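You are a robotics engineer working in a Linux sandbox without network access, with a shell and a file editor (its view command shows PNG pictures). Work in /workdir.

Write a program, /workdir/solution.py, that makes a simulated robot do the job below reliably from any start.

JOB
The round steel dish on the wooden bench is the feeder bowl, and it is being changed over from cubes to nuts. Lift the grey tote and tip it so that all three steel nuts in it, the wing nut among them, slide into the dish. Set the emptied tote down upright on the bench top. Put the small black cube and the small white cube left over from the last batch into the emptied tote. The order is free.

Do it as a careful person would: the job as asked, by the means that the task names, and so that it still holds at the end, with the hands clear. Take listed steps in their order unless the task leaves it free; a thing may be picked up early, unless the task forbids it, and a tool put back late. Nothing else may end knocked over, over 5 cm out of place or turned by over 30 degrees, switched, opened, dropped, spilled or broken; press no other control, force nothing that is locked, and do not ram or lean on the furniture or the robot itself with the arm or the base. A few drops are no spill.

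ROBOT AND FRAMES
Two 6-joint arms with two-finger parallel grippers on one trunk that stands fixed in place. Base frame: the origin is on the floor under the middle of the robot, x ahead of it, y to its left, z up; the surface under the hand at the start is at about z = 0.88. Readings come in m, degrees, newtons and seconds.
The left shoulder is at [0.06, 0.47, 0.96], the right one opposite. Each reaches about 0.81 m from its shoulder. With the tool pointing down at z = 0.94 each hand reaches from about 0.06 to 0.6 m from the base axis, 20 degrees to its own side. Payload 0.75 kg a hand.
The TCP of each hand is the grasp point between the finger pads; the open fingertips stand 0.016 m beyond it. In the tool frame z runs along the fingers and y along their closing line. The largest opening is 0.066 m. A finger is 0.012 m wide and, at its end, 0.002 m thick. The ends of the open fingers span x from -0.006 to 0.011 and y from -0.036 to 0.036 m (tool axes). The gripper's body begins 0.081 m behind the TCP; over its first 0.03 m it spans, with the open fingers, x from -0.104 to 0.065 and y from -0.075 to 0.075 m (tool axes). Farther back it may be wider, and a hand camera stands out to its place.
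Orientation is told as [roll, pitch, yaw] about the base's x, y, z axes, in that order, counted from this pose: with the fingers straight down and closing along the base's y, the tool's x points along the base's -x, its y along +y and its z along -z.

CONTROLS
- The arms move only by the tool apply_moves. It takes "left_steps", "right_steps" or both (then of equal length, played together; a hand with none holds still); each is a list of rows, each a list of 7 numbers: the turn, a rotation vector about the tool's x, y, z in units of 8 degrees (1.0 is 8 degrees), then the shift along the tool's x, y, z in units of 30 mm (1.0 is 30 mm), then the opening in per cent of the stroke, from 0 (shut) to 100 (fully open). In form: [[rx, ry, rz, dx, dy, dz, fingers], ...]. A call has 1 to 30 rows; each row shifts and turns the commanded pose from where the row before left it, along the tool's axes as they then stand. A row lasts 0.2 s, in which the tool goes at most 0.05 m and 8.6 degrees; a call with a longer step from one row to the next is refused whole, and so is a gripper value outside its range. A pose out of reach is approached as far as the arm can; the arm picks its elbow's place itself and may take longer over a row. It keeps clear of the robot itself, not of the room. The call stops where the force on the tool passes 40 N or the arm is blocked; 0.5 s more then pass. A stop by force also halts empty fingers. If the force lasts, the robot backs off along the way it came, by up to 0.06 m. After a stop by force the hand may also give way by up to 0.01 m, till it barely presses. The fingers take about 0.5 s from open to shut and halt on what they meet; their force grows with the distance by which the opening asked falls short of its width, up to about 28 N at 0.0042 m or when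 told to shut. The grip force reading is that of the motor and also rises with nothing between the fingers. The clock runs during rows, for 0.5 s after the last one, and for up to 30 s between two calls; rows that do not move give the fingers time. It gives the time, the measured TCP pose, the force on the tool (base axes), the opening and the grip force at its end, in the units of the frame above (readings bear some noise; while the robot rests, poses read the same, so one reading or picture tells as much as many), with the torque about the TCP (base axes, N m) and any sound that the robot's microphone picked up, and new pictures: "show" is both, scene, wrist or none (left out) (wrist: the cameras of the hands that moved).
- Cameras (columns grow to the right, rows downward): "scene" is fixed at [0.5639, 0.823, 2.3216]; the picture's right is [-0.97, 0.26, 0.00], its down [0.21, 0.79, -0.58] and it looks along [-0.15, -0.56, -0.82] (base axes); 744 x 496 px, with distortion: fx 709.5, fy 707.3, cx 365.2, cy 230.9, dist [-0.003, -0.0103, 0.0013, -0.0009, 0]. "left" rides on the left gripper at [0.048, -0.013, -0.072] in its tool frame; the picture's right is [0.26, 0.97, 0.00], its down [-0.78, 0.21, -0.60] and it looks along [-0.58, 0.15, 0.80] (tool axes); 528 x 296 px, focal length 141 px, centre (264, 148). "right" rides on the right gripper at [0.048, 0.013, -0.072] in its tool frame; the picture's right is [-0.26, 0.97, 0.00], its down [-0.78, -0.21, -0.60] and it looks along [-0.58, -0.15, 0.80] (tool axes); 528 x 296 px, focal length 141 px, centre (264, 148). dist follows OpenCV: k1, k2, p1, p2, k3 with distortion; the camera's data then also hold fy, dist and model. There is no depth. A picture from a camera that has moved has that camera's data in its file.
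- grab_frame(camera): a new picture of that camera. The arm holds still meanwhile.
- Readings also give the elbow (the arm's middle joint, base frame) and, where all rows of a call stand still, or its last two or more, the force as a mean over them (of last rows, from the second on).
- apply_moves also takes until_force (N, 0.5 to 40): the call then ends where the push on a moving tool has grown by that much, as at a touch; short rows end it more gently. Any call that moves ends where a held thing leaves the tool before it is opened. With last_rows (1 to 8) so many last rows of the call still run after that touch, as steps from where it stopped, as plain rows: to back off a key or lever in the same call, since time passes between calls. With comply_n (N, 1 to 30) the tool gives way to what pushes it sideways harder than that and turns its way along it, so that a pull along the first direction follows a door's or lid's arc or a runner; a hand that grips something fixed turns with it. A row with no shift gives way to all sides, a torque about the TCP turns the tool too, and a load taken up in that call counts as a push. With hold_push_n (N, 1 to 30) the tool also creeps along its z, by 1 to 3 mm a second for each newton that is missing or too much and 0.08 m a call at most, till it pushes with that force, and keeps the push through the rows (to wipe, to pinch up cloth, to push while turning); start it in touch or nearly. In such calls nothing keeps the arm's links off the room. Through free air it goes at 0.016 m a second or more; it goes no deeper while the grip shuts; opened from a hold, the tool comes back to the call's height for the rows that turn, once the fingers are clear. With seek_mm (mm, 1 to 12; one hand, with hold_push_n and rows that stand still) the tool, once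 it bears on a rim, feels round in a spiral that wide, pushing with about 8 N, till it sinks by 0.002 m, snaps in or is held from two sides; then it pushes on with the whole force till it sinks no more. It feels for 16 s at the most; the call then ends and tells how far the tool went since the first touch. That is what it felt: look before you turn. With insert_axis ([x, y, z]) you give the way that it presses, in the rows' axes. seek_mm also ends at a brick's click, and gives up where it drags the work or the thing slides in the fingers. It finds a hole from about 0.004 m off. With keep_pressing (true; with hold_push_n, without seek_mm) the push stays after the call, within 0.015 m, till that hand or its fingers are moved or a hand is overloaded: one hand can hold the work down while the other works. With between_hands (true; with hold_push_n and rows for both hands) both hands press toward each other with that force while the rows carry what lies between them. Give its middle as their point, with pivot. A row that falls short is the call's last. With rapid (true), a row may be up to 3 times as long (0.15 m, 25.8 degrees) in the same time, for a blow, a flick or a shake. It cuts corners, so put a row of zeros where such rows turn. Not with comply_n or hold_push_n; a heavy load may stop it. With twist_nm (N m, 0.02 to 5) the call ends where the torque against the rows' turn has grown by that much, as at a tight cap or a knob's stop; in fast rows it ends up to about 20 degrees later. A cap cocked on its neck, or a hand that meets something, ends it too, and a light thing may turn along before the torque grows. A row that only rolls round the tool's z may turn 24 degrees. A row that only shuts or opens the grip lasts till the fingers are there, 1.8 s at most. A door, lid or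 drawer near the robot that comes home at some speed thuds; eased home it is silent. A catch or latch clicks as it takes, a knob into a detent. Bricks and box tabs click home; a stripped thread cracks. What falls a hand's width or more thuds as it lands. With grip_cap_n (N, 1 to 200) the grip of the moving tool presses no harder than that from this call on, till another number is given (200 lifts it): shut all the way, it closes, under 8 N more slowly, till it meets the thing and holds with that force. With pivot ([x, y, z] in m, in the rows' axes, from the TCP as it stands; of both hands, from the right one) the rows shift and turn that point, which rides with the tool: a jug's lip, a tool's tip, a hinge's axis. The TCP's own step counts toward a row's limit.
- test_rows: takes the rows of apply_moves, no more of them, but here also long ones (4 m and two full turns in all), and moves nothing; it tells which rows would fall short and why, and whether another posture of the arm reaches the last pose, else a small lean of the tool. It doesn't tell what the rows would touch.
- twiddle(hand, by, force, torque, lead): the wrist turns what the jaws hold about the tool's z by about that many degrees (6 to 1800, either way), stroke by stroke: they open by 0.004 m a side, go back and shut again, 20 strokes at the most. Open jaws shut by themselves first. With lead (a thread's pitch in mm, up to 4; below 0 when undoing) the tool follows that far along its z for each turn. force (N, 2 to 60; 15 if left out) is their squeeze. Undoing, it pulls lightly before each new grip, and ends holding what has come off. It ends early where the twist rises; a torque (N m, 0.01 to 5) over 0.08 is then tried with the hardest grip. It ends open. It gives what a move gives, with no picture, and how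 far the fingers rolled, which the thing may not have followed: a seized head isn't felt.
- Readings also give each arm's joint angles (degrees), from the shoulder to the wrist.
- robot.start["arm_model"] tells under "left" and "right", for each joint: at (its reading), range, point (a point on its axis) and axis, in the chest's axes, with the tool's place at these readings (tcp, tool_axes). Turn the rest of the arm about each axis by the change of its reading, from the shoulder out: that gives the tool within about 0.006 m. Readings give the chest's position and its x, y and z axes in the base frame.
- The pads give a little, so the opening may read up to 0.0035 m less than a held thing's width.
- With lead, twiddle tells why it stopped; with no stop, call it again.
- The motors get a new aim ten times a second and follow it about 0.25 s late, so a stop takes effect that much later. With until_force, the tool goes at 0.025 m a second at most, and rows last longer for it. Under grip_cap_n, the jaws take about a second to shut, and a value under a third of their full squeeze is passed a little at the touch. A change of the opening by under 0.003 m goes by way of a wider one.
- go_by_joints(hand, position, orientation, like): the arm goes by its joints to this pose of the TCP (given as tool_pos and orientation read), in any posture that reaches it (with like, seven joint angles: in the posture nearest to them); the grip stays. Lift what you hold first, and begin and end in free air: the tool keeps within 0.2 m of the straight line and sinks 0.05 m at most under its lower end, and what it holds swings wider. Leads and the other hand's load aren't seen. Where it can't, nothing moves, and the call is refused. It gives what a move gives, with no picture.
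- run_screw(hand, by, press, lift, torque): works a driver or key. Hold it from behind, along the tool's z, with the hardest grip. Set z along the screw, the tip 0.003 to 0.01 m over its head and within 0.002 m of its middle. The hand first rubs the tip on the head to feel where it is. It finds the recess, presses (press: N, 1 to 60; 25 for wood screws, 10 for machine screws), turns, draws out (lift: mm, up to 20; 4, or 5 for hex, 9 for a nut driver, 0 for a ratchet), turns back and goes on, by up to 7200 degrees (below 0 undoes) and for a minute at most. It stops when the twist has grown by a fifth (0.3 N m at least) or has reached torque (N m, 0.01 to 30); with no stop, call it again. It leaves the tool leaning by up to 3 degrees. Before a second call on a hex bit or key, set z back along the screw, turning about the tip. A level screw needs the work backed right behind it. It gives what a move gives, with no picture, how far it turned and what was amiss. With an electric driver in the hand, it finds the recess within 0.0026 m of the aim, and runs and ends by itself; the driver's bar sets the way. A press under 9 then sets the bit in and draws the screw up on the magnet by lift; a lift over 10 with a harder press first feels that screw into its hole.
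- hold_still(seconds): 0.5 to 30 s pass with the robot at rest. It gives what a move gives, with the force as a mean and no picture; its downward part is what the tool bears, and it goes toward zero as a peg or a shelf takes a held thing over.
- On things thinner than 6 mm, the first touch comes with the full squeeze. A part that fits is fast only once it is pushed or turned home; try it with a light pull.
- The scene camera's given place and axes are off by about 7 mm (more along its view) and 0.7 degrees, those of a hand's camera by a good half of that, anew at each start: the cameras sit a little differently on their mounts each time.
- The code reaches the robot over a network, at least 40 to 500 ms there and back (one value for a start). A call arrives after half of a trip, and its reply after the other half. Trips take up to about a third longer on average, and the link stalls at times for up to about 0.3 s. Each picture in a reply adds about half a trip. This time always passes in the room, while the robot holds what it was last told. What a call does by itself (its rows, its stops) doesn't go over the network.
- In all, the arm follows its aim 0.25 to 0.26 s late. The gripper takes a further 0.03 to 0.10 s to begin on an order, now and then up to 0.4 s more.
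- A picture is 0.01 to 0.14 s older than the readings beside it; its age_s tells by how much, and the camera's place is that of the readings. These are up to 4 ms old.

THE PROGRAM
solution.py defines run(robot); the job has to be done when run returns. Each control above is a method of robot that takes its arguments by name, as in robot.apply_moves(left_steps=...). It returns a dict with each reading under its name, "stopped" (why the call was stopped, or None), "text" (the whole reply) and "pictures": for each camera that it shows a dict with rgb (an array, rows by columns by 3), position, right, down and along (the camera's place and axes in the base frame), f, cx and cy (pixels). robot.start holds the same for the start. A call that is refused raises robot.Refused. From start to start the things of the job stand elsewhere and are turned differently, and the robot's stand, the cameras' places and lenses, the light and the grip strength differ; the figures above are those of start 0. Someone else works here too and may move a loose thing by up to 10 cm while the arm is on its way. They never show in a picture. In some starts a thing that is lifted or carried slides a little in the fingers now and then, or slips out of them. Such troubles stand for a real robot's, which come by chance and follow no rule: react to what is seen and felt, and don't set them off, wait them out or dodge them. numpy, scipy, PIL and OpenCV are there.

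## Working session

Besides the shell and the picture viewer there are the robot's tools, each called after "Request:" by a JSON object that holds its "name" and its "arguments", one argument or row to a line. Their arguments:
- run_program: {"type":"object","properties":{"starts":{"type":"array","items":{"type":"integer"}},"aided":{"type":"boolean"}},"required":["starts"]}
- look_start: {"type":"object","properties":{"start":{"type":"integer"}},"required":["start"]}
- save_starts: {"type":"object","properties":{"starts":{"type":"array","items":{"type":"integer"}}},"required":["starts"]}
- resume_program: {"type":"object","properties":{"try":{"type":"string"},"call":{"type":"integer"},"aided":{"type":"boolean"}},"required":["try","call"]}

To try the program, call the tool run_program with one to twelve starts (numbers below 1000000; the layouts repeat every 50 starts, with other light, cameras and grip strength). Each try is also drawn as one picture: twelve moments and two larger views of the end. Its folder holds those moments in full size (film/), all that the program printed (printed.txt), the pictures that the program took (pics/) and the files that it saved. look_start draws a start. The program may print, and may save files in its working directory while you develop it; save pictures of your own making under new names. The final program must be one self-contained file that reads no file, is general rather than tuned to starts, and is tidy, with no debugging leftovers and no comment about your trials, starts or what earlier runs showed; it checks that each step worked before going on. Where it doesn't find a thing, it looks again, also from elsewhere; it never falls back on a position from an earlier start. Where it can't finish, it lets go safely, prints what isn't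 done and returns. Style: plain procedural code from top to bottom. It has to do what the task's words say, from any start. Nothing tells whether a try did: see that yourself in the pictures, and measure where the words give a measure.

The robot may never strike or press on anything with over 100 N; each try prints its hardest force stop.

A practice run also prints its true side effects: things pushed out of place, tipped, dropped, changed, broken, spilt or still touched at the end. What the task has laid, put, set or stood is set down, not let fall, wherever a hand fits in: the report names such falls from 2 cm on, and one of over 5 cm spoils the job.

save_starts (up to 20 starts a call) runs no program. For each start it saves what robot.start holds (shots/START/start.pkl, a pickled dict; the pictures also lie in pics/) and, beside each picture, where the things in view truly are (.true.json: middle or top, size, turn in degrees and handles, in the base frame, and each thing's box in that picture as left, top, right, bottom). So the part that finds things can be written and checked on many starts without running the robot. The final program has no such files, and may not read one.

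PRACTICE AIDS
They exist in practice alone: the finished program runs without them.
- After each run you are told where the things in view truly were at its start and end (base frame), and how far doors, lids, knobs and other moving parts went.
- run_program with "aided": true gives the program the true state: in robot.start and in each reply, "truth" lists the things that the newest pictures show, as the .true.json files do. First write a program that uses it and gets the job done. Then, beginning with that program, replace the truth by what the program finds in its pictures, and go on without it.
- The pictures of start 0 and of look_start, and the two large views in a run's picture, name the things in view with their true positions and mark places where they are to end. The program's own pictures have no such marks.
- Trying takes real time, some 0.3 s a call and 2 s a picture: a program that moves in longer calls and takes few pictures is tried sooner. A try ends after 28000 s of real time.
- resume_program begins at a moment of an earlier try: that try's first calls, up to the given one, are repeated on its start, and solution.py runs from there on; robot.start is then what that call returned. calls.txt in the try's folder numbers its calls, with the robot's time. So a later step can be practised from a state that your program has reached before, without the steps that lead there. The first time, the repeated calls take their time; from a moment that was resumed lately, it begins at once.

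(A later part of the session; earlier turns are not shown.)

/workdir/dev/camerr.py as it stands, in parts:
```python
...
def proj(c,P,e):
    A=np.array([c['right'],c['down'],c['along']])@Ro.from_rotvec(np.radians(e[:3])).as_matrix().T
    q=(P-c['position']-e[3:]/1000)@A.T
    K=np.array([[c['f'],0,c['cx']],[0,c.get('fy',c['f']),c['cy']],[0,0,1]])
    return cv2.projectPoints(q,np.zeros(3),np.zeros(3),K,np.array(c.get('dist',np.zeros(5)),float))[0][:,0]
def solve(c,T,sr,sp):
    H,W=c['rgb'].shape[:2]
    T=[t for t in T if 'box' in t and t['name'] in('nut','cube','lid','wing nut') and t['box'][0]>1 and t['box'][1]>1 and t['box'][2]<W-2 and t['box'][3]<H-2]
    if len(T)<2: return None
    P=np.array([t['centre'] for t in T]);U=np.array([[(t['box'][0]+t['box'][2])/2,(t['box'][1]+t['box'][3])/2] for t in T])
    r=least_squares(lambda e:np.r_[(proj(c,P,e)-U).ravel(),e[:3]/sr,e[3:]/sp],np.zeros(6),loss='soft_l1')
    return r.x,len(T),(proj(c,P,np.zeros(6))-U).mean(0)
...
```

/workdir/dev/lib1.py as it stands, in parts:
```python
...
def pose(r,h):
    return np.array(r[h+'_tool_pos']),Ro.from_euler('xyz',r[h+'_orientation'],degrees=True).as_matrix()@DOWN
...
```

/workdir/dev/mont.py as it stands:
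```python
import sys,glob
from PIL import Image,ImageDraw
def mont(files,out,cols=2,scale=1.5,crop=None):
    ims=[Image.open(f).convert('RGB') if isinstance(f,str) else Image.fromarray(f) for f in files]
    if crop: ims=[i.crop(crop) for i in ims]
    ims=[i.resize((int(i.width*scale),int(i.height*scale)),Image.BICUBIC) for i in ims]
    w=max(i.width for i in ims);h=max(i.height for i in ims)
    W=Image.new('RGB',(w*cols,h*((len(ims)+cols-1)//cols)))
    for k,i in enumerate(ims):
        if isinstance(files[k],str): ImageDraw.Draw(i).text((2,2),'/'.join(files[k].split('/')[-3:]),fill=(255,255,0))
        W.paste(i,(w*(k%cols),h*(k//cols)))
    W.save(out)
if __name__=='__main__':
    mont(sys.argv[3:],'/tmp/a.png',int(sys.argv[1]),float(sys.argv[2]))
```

Request:
{"name": "run_program", "arguments": {
  "starts": [0,3,5,8,9,12],
  "aided": true
}}

```text
start 0: the program ran to its end; ended at 146 s after 115 calls; force stops 0; side effects: none; picture: runs/006_start0/film.png
truly, at the start (base frame, m): grey tote middle [0.42, 0.0, 0.94], turned -90.0 degrees; steel parts dish middle [0.489, -0.269, 0.901], turned 57.0 degrees; nut middle [0.42, 0.0, 0.888], turned -90.0 degrees; wing nut middle [0.45, -0.025, 0.894], turned -90.0 degrees; nut middle [0.42, -0.05, 0.888], turned -90.0 degrees; side bench top top [0.538, -0.12, 0.88], turned -90.0 degrees; cube middle [0.241, -0.209, 0.892], turned -69.0 degrees; cube middle [0.48, 0.2, 0.892], turned -118.0 degrees; pen middle [0.318, 0.744, 0.961], turned -93.0 degrees; pen middle [0.318, 0.786, 0.961], turned -88.0 degrees; cube middle [0.226, 0.746, 0.897], turned -89.0 degrees; spray bottle trigger middle [0.682, 0.352, 1.105], turned to -0.0 degrees (shut 0.0, open 20.0); worn pen middle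 [0.318, 0.828, 0.961], turned -96.0 degrees; lid middle [0.7, -0.32, 1.09], turned -90.0 degrees; microfibre cloth middle [0.433, -0.463, 0.883], its own corners [[0.286, -0.33, 0.883], [0.297, -0.59, 0.883], [0.563, -0.586, 0.883], [0.552, -0.327, 0.886]], 100% lying open; cube middle [0.226, 0.788, 0.897], turned -91.0 degrees
truly, at the end (base frame, m): grey tote middle [0.395, -0.012, 0.94], turned -90.0 degrees; steel parts dish middle [0.489, -0.269, 0.901], turned 57.0 degrees; nut middle [0.536, -0.297, 0.902], turned -127.0 degrees; wing nut middle [0.458, -0.234, 0.9], turned 43.0 degrees; nut middle [0.495, -0.272, 0.902], turned 172.0 degrees; side bench top top [0.538, -0.12, 0.88], turned -90.0 degrees; cube middle [0.4, -0.037, 0.896], turned -1.0 degrees; cube middle [0.399, 0.015, 0.896], turned 176.0 degrees; microfibre cloth middle [0.433, -0.463, 0.883], its own corners [[0.286, -0.33, 0.883], [0.297, -0.59, 0.883], [0.563, -0.586, 0.883], [0.552, -0.327, 0.886]], 100% lying open
truly, parts that move: spray bottle trigger turns from 0 (shut) to 20 (open) degrees: -0 at the start, -0 to -0 on the way, -0 at the end; left side bench drawer slides from 0 (shut) to 385 (open) mm: 0 at the start, 0 to 0 on the way, 0 at the end; right side bench drawer slides from 0 (shut) to 385 (open) mm: 0 at the start, 0 to 0 on the way, 0 at the end; second socket switch turns from -7 (shut) to 7 (open) degrees: 7 at the start, 7 to 7 on the way, 7 at the end; socket switch turns from -7 (shut) to 7 (open) degrees: -7 at the start, -7 to -7 on the way, -7 at the end

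start 3: the program ran to its end; ended at 142 s after 124 calls; force stops 4, the hardest at 46 N; side effects: dish was pushed out of place; ink pad was pushed out of place; bottle was pushed out of place; cloth was pushed out of place; picture: runs/006_start3/film.png
truly, at the start (base frame, m): grey tote middle [0.47, 0.05, 0.94], turned -90.0 degrees; steel parts dish middle [0.602, -0.247, 0.903], turned -80.0 degrees; nut middle [0.47, 0.05, 0.888], turned -90.0 degrees; wing nut middle [0.5, 0.025, 0.894], turned -90.0 degrees; nut middle [0.47, 0.0, 0.888], turned -90.0 degrees; side bench top top [0.588, -0.07, 0.88], turned -90.0 degrees; cube middle [0.334, -0.146, 0.892], turned 156.0 degrees; cube middle [0.511, 0.256, 0.892], turned -134.0 degrees; pen middle [0.368, 0.794, 0.961], turned -93.0 degrees; pen middle [0.368, 0.836, 0.961], turned -88.0 degrees; cube middle [0.276, 0.796, 0.897], turned -89.0 degrees; spray bottle trigger middle [0.732, 0.402, 1.105], turned to -0.0 degrees (shut 0.0, open 20.0)
truly, at the end (base frame, m): grey tote middle [0.692, -0.125, 0.94], turned -106.0 degrees; steel parts dish middle [0.683, -0.456, 0.903], turned -53.0 degrees; nut middle [0.659, -0.499, 0.901], turned 76.0 degrees; wing nut middle [0.658, -0.432, 0.9], turned 7.0 degrees; nut middle [0.686, -0.431, 0.903], turned -111.0 degrees; side bench top top [0.588, -0.07, 0.88], turned -90.0 degrees; cube middle [0.322, -0.163, 0.892], turned 159.0 degrees; cube middle [0.587, 0.129, 0.892], turned -155.0 degrees; right side bench drawer middle [0.468, -0.299, 0.759], slid to 0.0 (shut 0.0, open 0.385)
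truly, parts that move: spray bottle trigger turns from 0 (shut) to 20 (open) degrees: -0 at the start, -0 to -0 on the way, -0 at the end; desk lamp switch slides from 0 (shut) to 2 (open) mm: -0 at the start, -0 to -0 on the way, -0 at the end; right side bench drawer slides from 0 (shut) to 385 (open) mm: 0 at the start, 0 to 0 on the way, 0 at the end; left side bench drawer slides from 0 (shut) to 385 (open) mm: 0 at the start, 0 to 0 on the way, 0 at the end; socket switch turns from -7 (shut) to 7 (open) degrees: -7 at the start, -7 to -7 on the way, -7 at the end; second socket switch turns from -7 (shut) to 7 (open) degrees: 7 at the start, 7 to 7 on the way, 7 at the end

start 5: the program ran to its end; ended at 130 s after 112 calls; force stops 0; side effects: none; picture: runs/006_start5/film.png
truly, at the start (base frame, m): grey tote middle [0.42, 0.0, 0.94], turned -90.0 degrees; steel parts dish middle [0.557, -0.284, 0.901], turned 78.0 degrees; nut middle [0.42, 0.0, 0.888], turned -90.0 degrees; wing nut middle [0.45, -0.025, 0.894], turned -90.0 degrees; nut middle [0.42, -0.05, 0.888], turned -90.0 degrees; side bench top top [0.538, -0.12, 0.88], turned -90.0 degrees; cube middle [0.342, -0.282, 0.892], turned 20.0 degrees; cube middle [0.382, 0.274, 0.892], turned -96.0 degrees; pen middle [0.318, 0.744, 0.961], turned -93.0 degrees; pen middle [0.318, 0.786, 0.961], turned -88.0 degrees; cube middle [0.226, 0.746, 0.897], turned -89.0 degrees; spray bottle trigger middle [0.682, 0.352, 1.105], turned to -0.0 degrees (shut 0.0, open 20.0); worn pen middle [0.318, 0.828, 0.961], turned -96.0 degrees; cube middle [0.226, 0.788, 0.897], turned -91.0 degrees; cube pallet middle [0.205, 0.788, 0.886], turned -90.0 degrees
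truly, at the end (base frame, m): grey tote middle [0.406, -0.016, 0.94], turned -90.0 degrees; steel parts dish middle [0.557, -0.284, 0.901], turned 78.0 degrees; nut middle [0.509, -0.297, 0.898], turned -22.0 degrees; wing nut middle [0.537, -0.318, 0.899], turned -111.0 degrees; nut middle [0.562, -0.328, 0.902], turned 99.0 degrees; side bench top top [0.538, -0.12, 0.88], turned -90.0 degrees; cube middle [0.406, -0.038, 0.896], turned 98.0 degrees; cube middle [0.406, 0.003, 0.896], turned 176.0 degrees; microfibre cloth middle [0.433, -0.463, 0.883], its own corners [[0.286, -0.33, 0.883], [0.297, -0.59, 0.883], [0.563, -0.586, 0.883], [0.552, -0.33, 0.885]], 100% lying open
truly, parts that move: spray bottle trigger turns from 0 (shut) to 20 (open) degrees: -0 at the start, -0 to -0 on the way, -0 at the end; second socket switch turns from -7 (shut) to 7 (open) degrees: 7 at the start, 7 to 7 on the way, 7 at the end; socket switch turns from -7 (shut) to 7 (open) degrees: -7 at the start, -7 to -7 on the way, -7 at the end

start 8: the program ran to its end; ended at 171 s after 111 calls; force stops 1, the hardest at 41 N; side effects: none; picture: runs/006_start8/film.png
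truly, at the start (base frame, m): grey tote middle [0.42, 0.0, 0.94], turned -90.0 degrees; steel parts dish middle [0.548, -0.297, 0.903], turned 117.0 degrees; nut middle [0.42, 0.0, 0.888], turned -90.0 degrees; wing nut middle [0.45, -0.025, 0.894], turned -90.0 degrees; nut middle [0.42, -0.05, 0.888], turned -90.0 degrees; side bench top top [0.538, -0.12, 0.88], turned -90.0 degrees; cube middle [0.258, -0.203, 0.892], turned -74.0 degrees; cube middle [0.454, 0.18, 0.892], turned -23.0 degrees; pen middle [0.318, 0.744, 0.961], turned -93.0 degrees; pen middle [0.318, 0.786, 0.961], turned -88.0 degrees; cube middle [0.226, 0.746, 0.897], turned -89.0 degrees; spray bottle trigger middle [0.682, 0.352, 1.105], turned to -0.0 degrees (shut 0.0, open 20.0); worn pen middle [0.318, 0.828, 0.961], turned -96.0 degrees; cube middle [0.226, 0.788, 0.897], turned -91.0 degrees; cube pallet middle [0.205, 0.788, 0.886], turned -90.0 degrees
truly, at the end (base frame, m): grey tote middle [0.439, -0.018, 0.94], turned -88.0 degrees; steel parts dish middle [0.548, -0.297, 0.903], turned 117.0 degrees; nut middle [0.531, -0.319, 0.905], turned 81.0 degrees; wing nut middle [0.564, -0.324, 0.906], turned -171.0 degrees; side bench top top [0.538, -0.12, 0.88], turned -90.0 degrees; cube middle [0.444, -0.038, 0.896], turned -8.0 degrees; cube middle [0.454, 0.18, 0.892], turned -23.0 degrees; microfibre cloth middle [0.433, -0.463, 0.883], its own corners [[0.286, -0.33, 0.883], [0.297, -0.59, 0.883], [0.563, -0.586, 0.883], [0.552, -0.327, 0.881]], 100% lying open; right side bench drawer middle [0.418, -0.349, 0.759], slid to 0.0 (shut 0.0, open 0.385)
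truly, parts that move: spray bottle trigger turns from 0 (shut) to 20 (open) degrees: -0 at the start, -0 to -0 on the way, -0 at the end; right side bench drawer slides from 0 (shut) to 385 (open) mm: 0 at the start, 0 to 0 on the way, 0 at the end; left side bench drawer slides from 0 (shut) to 385 (open) mm: 0 at the start, 0 to 0 on the way, 0 at the end; second socket switch turns from -7 (shut) to 7 (open) degrees: 7 at the start, 7 to 7 on the way, 7 at the end; socket switch turns from -7 (shut) to 7 (open) degrees: -7 at the start, -7 to -7 on the way, -7 at the end

start 9: the program ran to its end; ended at 136 s after 118 calls; force stops 1, the hardest at 40 N; side effects: none; picture: runs/006_start9/film.png
truly, at the start (base frame, m): grey tote middle [0.47, -0.05, 0.94], turned -90.0 degrees; steel parts dish middle [0.519, -0.308, 0.901], turned -86.0 degrees; nut middle [0.47, -0.05, 0.888], turned -90.0 degrees; wing nut middle [0.5, -0.075, 0.894], turned -90.0 degrees; nut middle [0.47, -0.1, 0.888], turned -90.0 degrees; side bench top top [0.588, -0.17, 0.88], turned -90.0 degrees; cube middle [0.368, -0.321, 0.892], turned 52.0 degrees; cube middle [0.444, 0.164, 0.892], turned -6.0 degrees; pen middle [0.368, 0.694, 0.961], turned -93.0 degrees; pen middle [0.368, 0.736, 0.961], turned -88.0 degrees; cube middle [0.276, 0.696, 0.897], turned -89.0 degrees; worn pen middle [0.368, 0.778, 0.961], turned -96.0 degrees; cube middle [0.276, 0.738, 0.897], turned -91.0 degrees; cube pallet middle [0.255, 0.738, 0.886], turned -90.0 degrees; loop wand middle [0.168, 0.757, 0.89], turned 90.0 degrees; pen rack middle [0.368, 0.778, 0.914], turned -90.0 degrees
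truly, at the end (base frame, m): grey tote middle [0.443, -0.051, 0.94], turned -86.0 degrees; steel parts dish middle [0.519, -0.308, 0.901], turned -85.0 degrees; nut middle [0.48, -0.314, 0.902], turned 32.0 degrees; wing nut middle [0.49, -0.337, 0.905], turned -130.0 degrees; nut middle [0.514, -0.359, 0.898], turned 89.0 degrees; side bench top top [0.588, -0.17, 0.88], turned -90.0 degrees; cube middle [0.444, -0.07, 0.896], turned 89.0 degrees; cube middle [0.444, 0.164, 0.892], turned -6.0 degrees
truly, parts that move: second socket switch turns from -7 (shut) to 7 (open) degrees: 7 at the start, 7 to 7 on the way, 7 at the end; spray bottle trigger turns from 0 (shut) to 20 (open) degrees: -0 at the start, -0 to -0 on the way, -0 at the end; socket switch turns from -7 (shut) to 7 (open) degrees: -7 at the start, -7 to -7 on the way, -7 at the end

start 12: the program ran to its end; ended at 149 s after 114 calls; force stops 0; side effects: none; picture: runs/006_start12/film.png
truly, at the start (base frame, m): grey tote middle [0.42, -0.05, 0.94], turned -90.0 degrees; steel parts dish middle [0.464, -0.349, 0.903], turned 21.0 degrees; nut middle [0.42, -0.05, 0.888], turned -90.0 degrees; wing nut middle [0.45, -0.075, 0.894], turned -90.0 degrees; nut middle [0.42, -0.1, 0.888], turned -90.0 degrees; side bench top top [0.538, -0.17, 0.88], turned -90.0 degrees; cube middle [0.312, -0.321, 0.892], turned 177.0 degrees; cube middle [0.475, 0.188, 0.892], turned -132.0 degrees; pen middle [0.318, 0.694, 0.961], turned -93.0 degrees; pen middle [0.318, 0.736, 0.961], turned -88.0 degrees; cube middle [0.226, 0.696, 0.897], turned -89.0 degrees; worn pen middle [0.318, 0.778, 0.961], turned -96.0 degrees; cube middle [0.226, 0.738, 0.897], turned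 -91.0 degrees; pen rack middle [0.318, 0.778, 0.914], turned -90.0 degrees; pen middle [0.318, 0.82, 0.961], turned -86.0 degrees; cube pallet middle [0.205, 0.738, 0.886], turned -90.0 degrees
truly, at the end (base frame, m): grey tote middle [0.405, -0.06, 0.94], turned -90.0 degrees; steel parts dish middle [0.464, -0.35, 0.902], turned 21.0 degrees; nut middle [0.417, -0.356, 0.9], turned -69.0 degrees; wing nut middle [0.472, -0.386, 0.902], turned -58.0 degrees; nut middle [0.434, -0.307, 0.898], turned 57.0 degrees; side bench top top [0.538, -0.17, 0.88], turned -90.0 degrees; cube middle [0.403, -0.078, 0.896], turned -178.0 degrees; cube middle [0.406, -0.04, 0.896], turned 179.0 degrees; microfibre cloth middle [0.433, -0.513, 0.883], its own corners [[0.287, -0.38, 0.883], [0.297, -0.64, 0.883], [0.563, -0.635, 0.883], [0.551, -0.377, 0.886]], 100% lying open
truly, parts that move: second socket switch turns from -7 (shut) to 7 (open) degrees: 7 at the start, 7 to 7 on the way, 7 at the end; spray bottle trigger turns from 0 (shut) to 20 (open) degrees: -0 at the start, -0 to -0 on the way, -0 at the end; socket switch turns from -7 (shut) to 7 (open) degrees: -7 at the start, -7 to -7 on the way, -7 at the end
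```

```bash
cd /workdir; for s in 0 3 5 8 9 12; do echo == $s; grep -B1 "inhand" runs/006_start$s/out.txt | awk '/^[a-z]/{t=$1} /inhand/{print t,$0}' | grep -E "^(shut|lift|w1|w2|w3|th102|th114|th132|back)" | sed 's/nuts.*//; s/  */ /g'; grep "rel dish" runs/006_start$s/out.txt | sed 's/array//g'; done; grep -n -A1 -E "^STOPPED" runs/006_start{3,8,9}/out.txt | cut -c1-250 | head -20
```

```text
== 0
shut inhand [0.1 0.1 0.1] [-91. 3. -40.] lip [0.503 0.14 1.001] 
lift inhand [0.3 0.4 0.2] [-89. 1. -31.] lip [0.486 0.128 1.099] 
w1 inhand [4. 6.5 0.1] [-92. -4. -43.] lip [ 0.467 -0.338 1.095] 
w2 inhand [4. 5.4 0.4] [-91. -4. -40.] lip [ 0.421 -0.314 1.025] 
w3 inhand [3.9 5.8 1. ] [-94. -3. -39.] lip [ 0.43 -0.262 1.007] 
th102 inhand [2.1 6.1 1.5] [-94. 3. -37.] lip [ 0.495 -0.244 0.953] 
th114 inhand [2. 6.2 1. ] [-95. 3. -37.] lip [ 0.496 -0.244 0.949] 
th132 inhand [ 1.3 6.3 -0.1] [-95. 1. -37.] lip [ 0.497 -0.242 0.938] 
back inhand [5.3 7.9 0.8] [-91. 1. -43.] lip [0.492 0.116 1.088] 
nuts rel dish [([12., 53., 22.]), ([-24., -40.,  20.])]
== 3
shut inhand [0.1 0.2 2.2] [-88. 0. -40.] lip [0.549 0.193 1. ] 
lift inhand [2.9 1.6 4.5] [-86. 1. -38.] lip [0.53 0.194 1.004] 
w1 inhand [7.9 4.8 5.3] [-87. 2. -37.] lip [ 0.457 -0.34 1.085] 
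w2 inhand [8.9 6.4 6.3] [-92. 2. -39.] lip [ 0.416 -0.316 1.021] 
w3 inhand [8.2 4.8 6.4] [-95. 1. -37.] lip [ 0.432 -0.265 1.006] 
th102 inhand [11. 3.6 6. ] [-101. 6. -38.] lip [ 0.607 -0.222 0.951] 
th114 inhand [10.3 3.8 5.4] [-103. 6. -39.] lip [ 0.609 -0.22 0.95 ] 
th132 inhand [9.8 3.9 3.8] [-105. 5. -41.] lip [ 0.608 -0.219 0.937] 
back inhand [16.4 2.9 4.7] [-85. -11. -35.] lip [0.568 0.056 1.087] 
nuts rel dish [([ 39., -29.,  21.]), ([-27., -20.,  20.]), ([-25.,   8.,  23.])]
== 5
shut inhand [-0.1 0.7 6.4] [-89. 2. -39.] lip [0.488 0.157 1. ] 
lift inhand [0.1 1.7 8.4] [-90. 1. -42.] lip [0.466 0.152 1.103] 
w1 inhand [9.7 5.5 7.6] [-88. 2. -39.] lip [ 0.456 -0.342 1.1 ] 
w2 inhand [10. 4.5 8.6] [-93. -0. -32.] lip [ 0.421 -0.316 1.034] 
w3 inhand [9.6 3.6 8.5] [-100. -0. -33.] lip [ 0.427 -0.264 0.992] 
th102 inhand [6.6 0.8 8.1] [-109. 10. -31.] lip [ 0.56 -0.257 0.948] 
th114 inhand [5.9 0.6 7. ] [-112. 13. -31.] lip [ 0.563 -0.259 0.956] 
th132 inhand [4.9 0.9 4.4] [-115. 12. -33.] lip [ 0.562 -0.258 0.937] 
back inhand [19.3 1.5 7. ] [-91. -13. -40.] lip [0.493 0.122 1.098] 
nuts rel dish [([ 27., -42.,  18.]), ([39., -9., 19.]), ([40., 18., 22.])]
== 8
shut inhand [ 0.2 0.8 -1. ] [-93. 1. -42.] lip [0.507 0.138 1. ] 
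lift inhand [ 2.3 4.2 -2.9] [-83. 1. -25.] lip [0.492 0.117 1.087] 
w1 inhand [ 0.1 13.4 0.9] [-92. 0. -37.] lip [ 0.484 -0.333 1.098] 
w2 inhand [ 1.8 10.8 -1. ] [-88. 4. -44.] lip [ 0.406 -0.332 1.044] 
w3 inhand [ 3.1 12.3 -2. ] [-78. 3. -43.] lip [ 0.434 -0.261 1.014] 
th102 inhand [ 7.3 13.7 -2.2] [-68. -10. -44.] lip [ 0.557 -0.276 0.957] 
th114 inhand [ 7.7 13.9 -0.4] [-65. -13. -42.] lip [ 0.558 -0.273 0.946] 
th132 inhand [ 8.8 13.5 2. ] [-63. -14. -42.] lip [ 0.558 -0.274 0.94 ] 
back inhand [ 6.8 -0.2 -3.4] [-79. -1. -15.] lip [0.481 0.111 1.126] 
nuts rel dish [([26., -9., 25.]), ([21., 24., 26.]), ([-30.,  22.,  23.])]
== 9
shut inhand [ 0.2 1.5 -2.2] [-90. 2. -41.] lip [0.556 0.088 1. ] 
lift inhand [-0.1 4.1 -2.1] [-85. -0. -33.] lip [0.542 0.07 1.089] 
w1 inhand [ 1.8 9.6 -1. ] [-88. 3. -41.] lip [ 0.465 -0.335 1.091] 
w2 inhand [ 2.3 9.4 -1.4] [-89. 2. -41.] lip [ 0.418 -0.317 1.029] 
w3 inhand [ 2.3 9.7 -1.6] [-89. 2. -42.] lip [ 0.431 -0.263 1.008] 
th102 inhand [ 2.1 9.3 -1.3] [-87. 1. -42.] lip [ 0.525 -0.282 0.95 ] 
th114 inhand [ 2.9 8.8 -0.9] [-87. 1. -40.] lip [ 0.524 -0.283 0.943] 
th132 inhand [ 2.5 9.3 -1.2] [-87. -1. -42.] lip [ 0.526 -0.282 0.937] 
back inhand [ 6.4 8.5 -2.2] [-88. -5. -43.] lip [0.543 0.073 1.085] 
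nuts rel dish []
== 12
shut inhand [ 0.1 0.4 -0.2] [-89. 0. -40.] lip [0.504 0.088 1. ] 
lift inhand [0.1 1.7 0.1] [-88. -4. -36.] lip [0.486 0.082 1.1 ] 
w1 inhand [4.3 7.1 2.5] [-89. 2. -42.] lip [ 0.463 -0.337 1.089] 
w2 inhand [4.7 7.4 3.2] [-91. 0. -40.] lip [ 0.42 -0.313 1.022] 
w3 inhand [4.2 5.8 3.7] [-94. 1. -38.] lip [ 0.433 -0.264 1.007] 
th102 inhand [2.7 5.5 3. ] [-96. 4. -39.] lip [ 0.47 -0.324 0.952] 
th114 inhand [2.7 5. 2.5] [-97. 5. -38.] lip [ 0.473 -0.326 0.942] 
th132 inhand [2.4 5.7 1.8] [-97. 5. -40.] lip [ 0.473 -0.325 0.939] 
back inhand [1.9 6.1 2.9] [-89. -0. -41.] lip [0.498 0.076 1.058] 
nuts rel dish [([ 21., -43.,  20.]), ([-31., -42.,  18.])]
runs/006_start3/out.txt:8:STOPPED t: 16.3
runs/006_start3/out.txt-9-left_tool_pos: [0.0995, 0.2014, 1.1176]
--
runs/006_start3/out.txt:75:STOPPED t: 65.3
runs/006_start3/out.txt-76-left_tool_pos: [0.0995, 0.201, 1.1168]
--
runs/006_start3/out.txt:123:STOPPED t: 103.1
runs/006_start3/out.txt-124-left_tool_pos: [0.0994, 0.2008, 1.1166]
--
runs/006_start3/out.txt:146:STOPPED t: 105.9
runs/006_start3/out.txt-147-left_tool_pos: [0.0994, 0.2008, 1.1166]
--
runs/006_start8/out.txt:77:STOPPED t: 144.8
runs/006_start8/out.txt-78-left_tool_pos: [0.4613, 0.1703, 0.9406]
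--
runs/006_start9/out.txt:80:STOPPED t: 112.8
runs/006_start9/out.txt-81-left_tool_pos: [0.4462, 0.1631, 0.9298]
```

```bash
cd /workdir; python3 - <<'E'
import pickle
for s in (3,8,9):
    L=pickle.load(open(f'runs/006_start{s}/log.pkl','rb'))
    for tag,r in L:
        if r['stopped']:
            print(s,tag,r['stopped'],r['right_joint angles'],r['left_joint angles'],r['right_ft_force'],r['left_ft_force'],[l for l in r['text'].split('\n') if not l.startswith(('left_','right_','chest','t:'))])
E
head -12 runs/006_start3/out.txt | cut -c1-200 | sed 's/  */ /g'
```

```text
3 lift stopped in row 7 (right hand): the force on the tool passed its limit at 40 N (the readings are from after the stop); the commanded pose is now the measured one [57.2, 42.5, 0.0, 44.5, 5.9, 77.8, -33.5] [82.2, -15.3, 0.0, 95.2, -0.7, 100.7, 2.0] [-10.5, -14.9, -7.3] [-1.6, 5.1, -6.7] ["right joints allow a turn about the tool's z of: [210.0, -140.0]", 'stops so far: 1, the hardest at 40 N', 'stopped in row 7 (right hand): the force on the tool passed its limit at 40 N (the readings are from after the stop); the commanded pose is now the measured one']
3 low stopped in row 4 (right hand): the force on the tool passed its limit at 40 N (the readings are from after the stop); the commanded pose is now the measured one [58.2, 47.9, 0.0, 26.7, -3.4, 107.2, -8.6] [82.2, -15.3, 0.0, 95.4, -0.8, 100.6, 2.0] [-16.4, -25.9, -15.0] [0.4, -2.6, 3.3] ["right joints allow a turn about the tool's z of: [180.0, -160.0]", 'stops so far: 2, the hardest at 40 N', 'stopped in row 4 (right hand): the force on the tool passed its limit at 40 N (the readings are from after the stop); the commanded pose is now the measured one']
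3 place stopped in row 7 (right hand): the force on the tool passed its limit at 46 N (the readings are from after the stop); the commanded pose is now the measured one [5.6, -1.0, 0.0, 104.4, 22.9, 56.0, -57.9] [82.3, -15.3, 0.0, 95.5, -0.8, 100.4, 2.0] [-10.6, -1.2, -6.3] [0.3, -1.1, 1.3] ["right joints allow a turn about the tool's z of: [230.0, -110.0]", 'stops so far: 3, the hardest at 46 N', 'stopped in row 7 (right hand): the force on the tool passed its limit at 46 N (the readings are from after the stop); the commanded pose is now the measured one']
3 rel stopped in row 6 (right hand): the force on the tool passed its limit at 40 N (the readings are from after the stop); the commanded pose is now the measured one [13.3, 27.5, 0.0, 64.8, 25.5, 65.2, -63.1] [82.3, -15.3, 0.0, 95.5, -0.8, 100.4, 2.0] [11.4, 2.7, 5.7] [0.9, -0.5, 0.8] ["right joints allow a turn about the tool's z of: [230.0, -110.0]", 'stops so far: 4, the hardest at 46 N', 'stopped in row 6 (right hand): the force on the tool passed its limit at 40 N (the readings are from after the stop); the commanded pose is now the measured one']
8 cube_in stopped in row 5 (left hand): the force on the tool passed its limit at 41 N (the readings are from after the stop); the commanded pose is now the measured one [55.9, -22.4, 0.0, 101.6, -1.0, 98.8, 0.8] [38.9, 14.0, 0.0, 100.0, -9.1, 37.5, 23.8] [-1.5, 1.8, 1.0] [-3.7, 2.5, -2.2] ["left joints allow a turn about the tool's z of: [200.0, -150.0]", 'stops so far: 1, the hardest at 41 N', 'stopped in row 5 (left hand): the force on the tool passed its limit at 41 N (the readings are from after the stop); the commanded pose is now the measured one']
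9 cube_in stopped in row 1 (left hand): the force on the tool passed its limit at 40 N (the readings are from after the stop); the commanded pose is now the measured one [55.9, -21.1, 0.0, 96.4, -1.0, 102.9, 0.7] [44.1, 16.8, 0.0, 96.9, -19.8, 46.1, 51.6] [0.0, -0.3, 0.5] [-1.8, 0.8, 0.6] ["left joints allow a turn about the tool's z of: [220.0, -120.0]", 'stops so far: 1, the hardest at 40 N', 'stopped in row 1 (left hand): the force on the tool passed its limit at 40 N (the readings are from after the stop); the commanded pose is now the measured one']
park t 2.8 p [0.1 0.205 1.116] err [ 0. 5. -4.] bias [ 0. -5. 4.] F [-1.3, 12.0, -8.1] w 0.066 q [ 82. -16. 0. 96. -1. 101. 2.]
survey t 4.6 p [ 0.3 -0.268 1.158] err [-0. 2. -2.] bias [ 0. -2. 2.] F [6.9, 9.2, 9.9] w 0.0663 q [ 50. -20. 0. 94. -15. 86. 38.]
above t 8.6 p [ 0.377 -0.003 1.097] err [ 1. -5. 5.] bias [-1. 3. -3.] F [-13.4, -18.1, -11.5] w 0.0663 q [ 52. 40. 0. 24. 12. 99. -34.]
near t 10.3 p [0.376 0.025 1.036] err [-0. 1. 4.] bias [-1. 1. -8.] F [0.8, 1.3, 6.2] w 0.0663 q [ 54. 40. 0. 36. 12. 87. -36.]
in t 12.4 p [0.376 0.05 0.961] err [-0. 1. 1.] bias [-1. 0. -8.] F [3.8, 4.0, 7.1] w 0.0663 q [ 55. 44. 0. 43. 12. 76. -36.]
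shut t 13.8 p [0.378 0.049 0.96 ] err [ 2. -0. -1.] bias [-3. 1. -7.] F [-9.6, -16.2, 0.0] w 0.0064 q [ 55. 44. 0. 43. 11. 76. -36.]
 inhand [0.1 0.2 2.2] [-88. 0. -40.] lip [0.549 0.193 1. ] nuts [array([ -2., -1., -112.]), array([ 29., -26., -106.]), array([ -1., -51., -112.])]
STOPPED t: 16.3
left_tool_pos: [0.0995, 0.2014, 1.1176]
left_orientation: [0.7, 0.6, -80.1]
left_ft_force: [-1.6, 5.1, -6.7]
left_moment: [-0.43, -0.11, 0.0]
```

```bash
cd /workdir; cat > dev/col.py <<'E'
import sys;sys.path.insert(0,'dev')
from camerr import *
np.set_printoptions(precision=2,suppress=True,linewidth=200)
D={}
for s in range(50):
    c=pickle.load(open(f'shots/{s}/start.pkl','rb'))['pictures']['scene']
    T=json.load(open(f'shots/{s}/pics/000_scene.true.json'))['things']
    e=solve(c,T,.5,7)[0]
    L=np.log(cv2.GaussianBlur(c['rgb'].astype(np.float32),(0,0),1)+4)
    F=np.dstack([L[...,0]-L[...,2],L[...,1]-(L[...,0]+L[...,2])/2,L.mean(2)])
    t=np.array(T[0]['centre']);t[2]=0
    def smp(P):
        u=np.round(proj(c,np.atleast_2d(P).astype(float),e)).astype(int);return np.median(F[u[:,1].clip(0,495),u[:,0].clip(0,743)],0)
    w=smp(t+[[-.15,0,.88],[-.15,-.1,.88],[.15,-.1,.88],[.15,.2,.88],[0,.35,.88],[.17,-.15,.88],[-.15,.1,.88],[.1,.3,.88],[-.16,-.05,.88]])
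    D.setdefault('wood',[]).append(w)
    def add(n,P): D.setdefault(n,[]).append(smp(P)-w)
    add('rim',t+[[.094,0,1],[-.094,0,1],[0,-.144,1]])
    add('floor',t+[[0,-.09,.884],[.04,-.08,.884],[.02,-.12,.9]])
    add('outwall',t+[[0,.137,.91],[.04,.137,.91],[-.04,.137,.91]])
    add('cloth',t+[[0,-.46,.884],[.05,-.5,.884],[-.05,-.4,.884]])
    add('card',t+[[.16,.05,.88],[.16,0,.88],[.17,0,.88]])
    add('stand',[[0,0,.83],[.1,-.1,.83],[0,-.2,.83]])
    add('woodfar',t+[[-.15,-.6,.88],[.18,-.6,.88],[.2,-.45,.88]])
    for o in T:
        if 'box' not in o: continue
        p=np.array(o['centre'])
        if o['name']=='cube' and p[1]<.5: add('white' if p[1]>0 else 'black',p+[[.007,0,.0125],[-.007,0,.0125],[0,.007,.0125],[0,-.007,.0125]])
        if 'dish' in o['name']: add('dish',p+[[0,-.03,0],[.03,-.03,0],[-.02,-.04,0]])
for k,v in D.items(): print(k,*[np.percentile(np.array(v)[:,i],[2,15,50,85,98]) for i in range(3)])
E
python3 dev/col.py; python3 - <<'E'
import pickle,sys
sys.path.insert(0,'/workdir/dev')
from mont import mont
ims=[]
for s in (0,12):
    L=pickle.load(open(f'/workdir/runs/006_start{s}/log.pkl','rb'))
    for tag,r in L:
        if tag in('survey','dish','cube_lo','over') and (s==0 or tag!='over') :
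            ims+=[p['rgb'] for n,p in r['pictures'].items() if n!='scene']
mont(ims[:9],'/tmp/a.png',3,1)
E
```

```text
wood [0.05 0.24 0.3  0.38 0.42] [0.06 0.07 0.08 0.1  0.11] [4.78 4.9  5.04 5.19 5.27]
rim [-0.36 -0.36 -0.34 -0.32 -0.09] [-0.04 -0.04 -0.03 -0.03 -0.02] [-0.35 -0.31 -0.28 -0.24 -0.06]
floor [-0.36 -0.36 -0.35 -0.33 -0.09] [-0.06 -0.05 -0.04 -0.04 -0.03] [-0.53 -0.5  -0.46 -0.42 -0.17]
outwall [-0.35 -0.24 -0.2  -0.18 -0.01] [-0.04 -0.03 -0.02 -0.01 -0.  ] [-1.05 -0.51 -0.42 -0.35 -0.1 ]
cloth [-0.93 -0.92 -0.9  -0.86 -0.61] [-0.06 -0.05 -0.04 -0.03 -0.02] [-0.72 -0.37 -0.32 -0.27 -0.04]
card [-0.37 -0.34 -0.3  -0.28 -0.11] [-0.04 -0.03 -0.03 -0.02 -0.02] [-0.43 -0.32  0.07  0.1   0.16]
stand [-0.41 -0.39 -0.37 -0.35 -0.13] [-0.05 -0.05 -0.04 -0.04 -0.02] [-1.26 -1.21 -1.16 -1.12 -0.89]
woodfar [-0.11  0.02  0.03  0.04  0.29] [-0.01  0.    0.01  0.01  0.02] [-0.32 -0.24 -0.2  -0.15  0.06]
dish [-0.31 -0.3  -0.29 -0.26 -0.02] [-0.03 -0.02 -0.02 -0.01 -0.  ] [-0.7  -0.62 -0.52 -0.43 -0.26]
black [-0.35 -0.34 -0.31 -0.25 -0.09] [-0.03 -0.02 -0.02 -0.01 -0.  ] [-1.2  -1.16 -1.09 -1.04 -0.58]
white [-0.34 -0.33 -0.32 -0.31 -0.12] [-0.04 -0.04 -0.03 -0.02 -0.02] [-1.34  0.15  0.2   0.24  0.3 ]
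```

View /tmp/a.png

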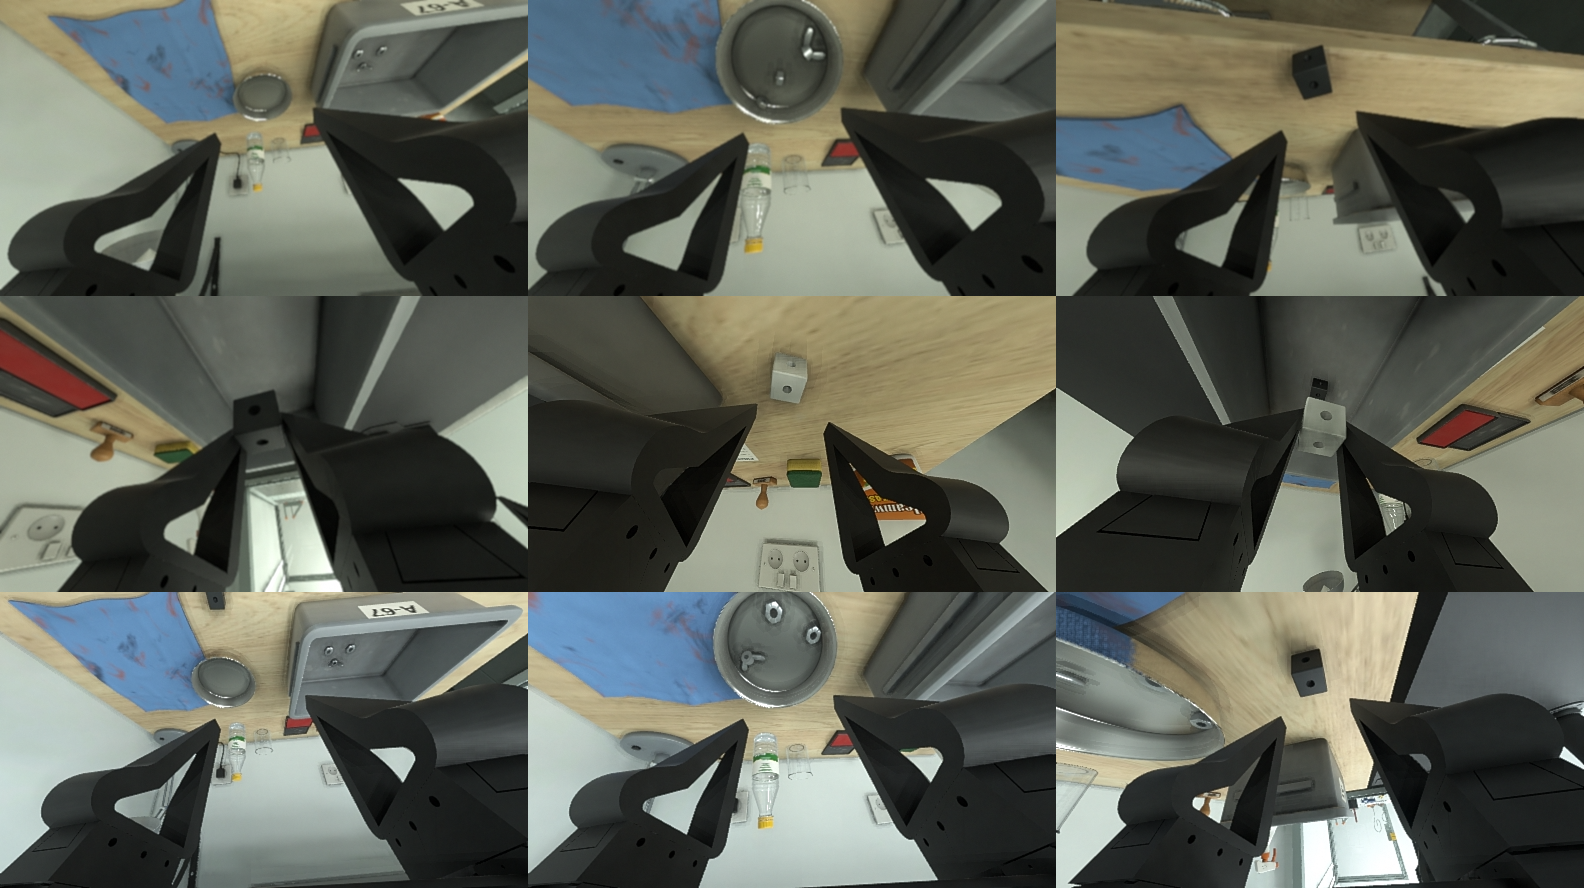

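```bash
cd /workdir; grep -v inhand runs/006_start8/out.txt | sed -n '3,46p' | sed 's/  */ /g; s/ w 0[^q]*q/ q/; s/\. / /g; s/\[ /[/g' | cut -c1-150; python3 - <<'E'
import pickle,numpy as np,sys
sys.path.insert(0,'dev')
from lib1 import *
L=pickle.load(open('runs/006_start8/log.pkl','rb'))
for tag,r in L[:26]:
    if 'right' in r['pictures']:
        p,R=pose(r,'right');print(tag,np.round((r['pictures']['right']['position']-p-R@[.0483,.0127,-.072])*1000),end='; ')
E
```

```text
above t 10.4 p [0.327 -0.057 1.096] err [1 -8 4.] bias [-1 4 -2.] F [-10.5, -13.8, -10.0] q [53 15 0 65 11 83 -37.]
near t 13.3 p [0.327 -0.025 1.037] err [0 1 6.] bias [-1 3 -8.] F [2.5, 2.7, 5.9] q [55 20 0 69 12 74 -37.]
near t 14.7 p [0.326 -0.025 1.03 ] err [-0 1 -1.] bias [-1 2 -7.] F [1.8, 1.4, 6.2] q [55 21 0 70 12 74 -37.]
in t 17.3 p [0.327 -0.001 0.96 ] err [1 0 -0.] bias [-2 1 -7.] F [2.4, 1.6, 6.9] q [56 26 0 74 12 63 -38.]
shut t 18.9 p [0.326 0.001 0.958] err [0 1 -2.] bias [-2 0 -5.] F [4.2, 3.7, 8.0] q [57 27 0 74 12 63 -38.]
lift t 22.6 p [0.314 -0.011 1.003] err [-2 -0 -37.] bias [-0 0 33.] F [2.5, 2.7, -14.6] q [60 22 0 73 3 68 -30.]
lift t 24.4 p [0.317 -0.01 1.04 ] err [1 1 -1.] bias [-1 -1 33.] F [1.8, 3.1, -14.8] q [60 19 0 71 2 68 -31.]
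w0 t 29.5 p [0.33 -0.086 1.099] err [-1 4 9.] bias [-0 -5 24.] F [0.9, 1.3, -14.0] q [57 12 0 68 -5 85 17.]
w1 t 34.7 p [0.385 -0.149 1.193] err [3 -3 23.] bias [-4 -2 1.] F [-14.8, -11.0, -29.5] q [40 28 0 22 11 120 56.]
w2 t 39.2 p [0.436 -0.172 1.201] err [6 -1 -19.] bias [-10 -1 20.] F [24.2, 12.1, 10.1] q [25 18 0 46 33 98 78.]
w3 t 43.2 p [0.442 -0.181 1.217] err [-0 -1 -1.] bias [-10 0 22.] F [17.8, 7.8, 4.7] q [20 1 0 78 52 67 60.]
aim [0.556 -0.273 0 ]
th84 t 47.1 p [0.506 -0.195 1.202] err [-10 -3 18.] bias [0 3 4.] F [-2.0, 0.9, 0.4] q [18 2 0 85 57 47 40.]
th84 t 48.6 p [0.516 -0.192 1.182] err [0 0 -2.] bias [0 3 6.] F [-2.2, -1.0, -1.3] q [18 4 0 86 58 46 38.]
th95 t 52.9 p [0.502 -0.225 1.15 ] err [9 2 -18.] bias [-9 1 24.] F [17.9, 6.3, -3.8] q [12 1 0 102 84 49 11.]
th102 t 55.3 p [0.481 -0.249 1.161] err [-0 -0 3.] bias [-8 1 21.] F [16.9, 3.5, -4.9] q [7 -2 0 108 95 57 1.]
th106 t 58.3 p [0.473 -0.261 1.155] err [-3 1 5.] bias [-5 0 17.] F [12.5, 2.7, -4.2] q [5 -2 0 113 101 61 -5.]
th110 t 59.9 p [0.467 -0.275 1.155] err [-4 0 10.] bias [-1 0 7.] F [3.6, 2.3, -0.1] q [2 -2 0 115 104 66 -8.]
th114 t 61.6 p [0.465 -0.288 1.144] err [-1 -0 4.] bias [1 1 3.] F [0.6, 2.1, 0.1] q [0 0 0 118 108 73 -12.]
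th118 t 63.4 p [0.46 -0.3 1.136] err [-0 1 0.] bias [1 -0 3.] F [0.9, 1.7, 1.9] q [-2 1 0 121 112 77 -16.]
th122 t 65.2 p [0.455 -0.312 1.129] err [-1 1 0.] bias [2 -1 3.] F [2.0, 1.0, 1.7] q [-3 3 0 123 114 83 -18.]
th126 t 67.0 p [0.451 -0.325 1.123] err [0 0 -0.] bias [1 -2 3.] F [1.5, 2.1, 1.3] q [-5 5 0 126 117 88 -21.]
th132 t 69.2 p [0.446 -0.344 1.113] err [1 0 1.] bias [0 -2 2.] F [-1.6, 2.1, 1.3] q [-7 10 0 127 119 98 -24.]
nuts rel dish [array([26., -9., 25.]), array([21., 24., 26.]), array([-30., 22., 23.])]
up t 72.2 p [0.463 -0.311 1.151] err [6 -4 -20.] bias [-6 3 22.] F [1.0, -1.6, -15.0] q [-3 1 0 119 112 79 -9.]
th84 t 74.7 p [0.493 -0.191 1.188] err [-6 -2 13.] bias [-0 5 9.] F [-14.6, -5.4, -12.1] q [18 2 0 86 58 52 38.]
b2 t 76.8 p [0.418 -0.172 1.215] err [3 -0 5.] bias [-4 5 4.] F [-17.0, -8.4, -19.1] q [24 11 0 56 39 92 69.]
b1 t 79.0 p [0.377 -0.143 1.167] err [-2 3 3.] bias [-2 2 1.] F [-17.1, -14.6, -21.6] q [40 19 0 45 15 107 59.]
b0 t 81.9 p [0.324 -0.079 1.058] err [-0 5 -19.] bias [-2 -3 20.] F [12.9, 21.0, 1.1] q [61 17 0 69 -12 86 24.]
back t 84.9 p [0.319 -0.02 1.063] err [-5 -7 12.] bias [3 3 8.] F [-11.2, -15.8, -12.7] q [58 16 0 71 5 70 -36.]
low t 88.2 p [0.332 -0.01 1.007] err [1 1 2.] bias [3 2 5.] F [-13.4, -19.5, -10.6] q [56 29 0 60 8 80 -38.]
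down t 89.8 p [0.344 -0.01 1.013] err [-1 4 16.] bias [3 -1 -11.] F [-16.5, -15.9, 0.3] q [50 35 0 49 22 91 -42.]
open t 91.8 p [0.348 -0.012 1.006] err [4 -2 -7.] bias [-0 1 -3.] F [1.7, 3.1, 5.1] q [50 36 0 49 22 91 -42.]
out t 93.7 p [0.366 -0.037 1.091] err [-12 14 -51.] bias [11 -13 45.] F [-4.2, -3.3, 0.0] q [47 46 0 13 25 116 -34.]
dish t 98.7 p [0.518 -0.296 1.016] err [-0 1 -14.] bias [12 -14 45.] F [16.0, 6.2, 3.3] q [20 13 0 83 1 65 -1.]
survey2 t 101.8 p [0.304 -0.272 1.15 ] err [4 -2 -10.] bias [8 -12 45.] F [1.7, 1.0, -7.2] q [50 -20 0 97 -17 84 39.]
cube_hi t 105.1 p [0.256 -0.205 1.056] err [-2 -2 4.] bias [10 -10 41.] F [0.5, -0.2, 5.8] q [65 -18 0 114 -21 67 55.]
cube_lo t 108.2 p [0.256 -0.2 0.952] err [-2 3 0.] bias [12 -13 41.] F [0.2, 1.9, 6.4] q [65 -11 0 127 -25 50 62.]
cube_in t 110.9 p [0.259 -0.202 0.903] err [1 1 1.] bias [11 -14 40.] F [-3.4, 1.6, 14.1] q [64 -5 0 132 -30 40 70.]
cube_shut t 113.3 p [0.26 -0.202 0.902] err [2 1 0.] bias [9 -15 40.] F [1.1, 5.6, 10.6] q [64 -5 0 132 -30 39 70.]
cube_up t 115.7 p [0.255 -0.205 1.048] err [-3 -2 -14.] bias [12 -13 45.] F [-0.6, 1.0, -8.4] q [64 -16 0 112 -19 70 53.]
over t 120.9 p [0.434 -0.058 1.053] err [-1 -2 -1.] bias [13 -11 45.] F [-11.6, -8.2, -3.5] q [41 30 0 52 19 81 -50.]
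place t 125.0 p [0.439 -0.031 0.91 ] err [4 -0 2.] bias [8 -10 43.] F [2.4, 1.2, 5.4] q [43 36 0 68 22 59 -57.]
place t 126.2 p [0.434 -0.031 0.906] err [-1 0 -2.] bias [9 -11 45.] F [-5.9, -7.0, 1.3] q [43 37 0 68 21 60 -56.]
start [-0. -0. -0.]; survey [-1. -2. -1.]; above [-1. -0. -0.]; near [-1. -1. -2.]; shut [-0. -1. -1.]; lift [-1. -1.  1.]; w0 [-1. -1.  1.]; w1 [-1. -0. -0.]; w2 [ 0. -1.  0.]; w3 [-1. -1. -1.]; th84 [-0. -1. -0.]; th102 [-1. -1. -1.]; th132 [-1. -1. -1.]; 
```

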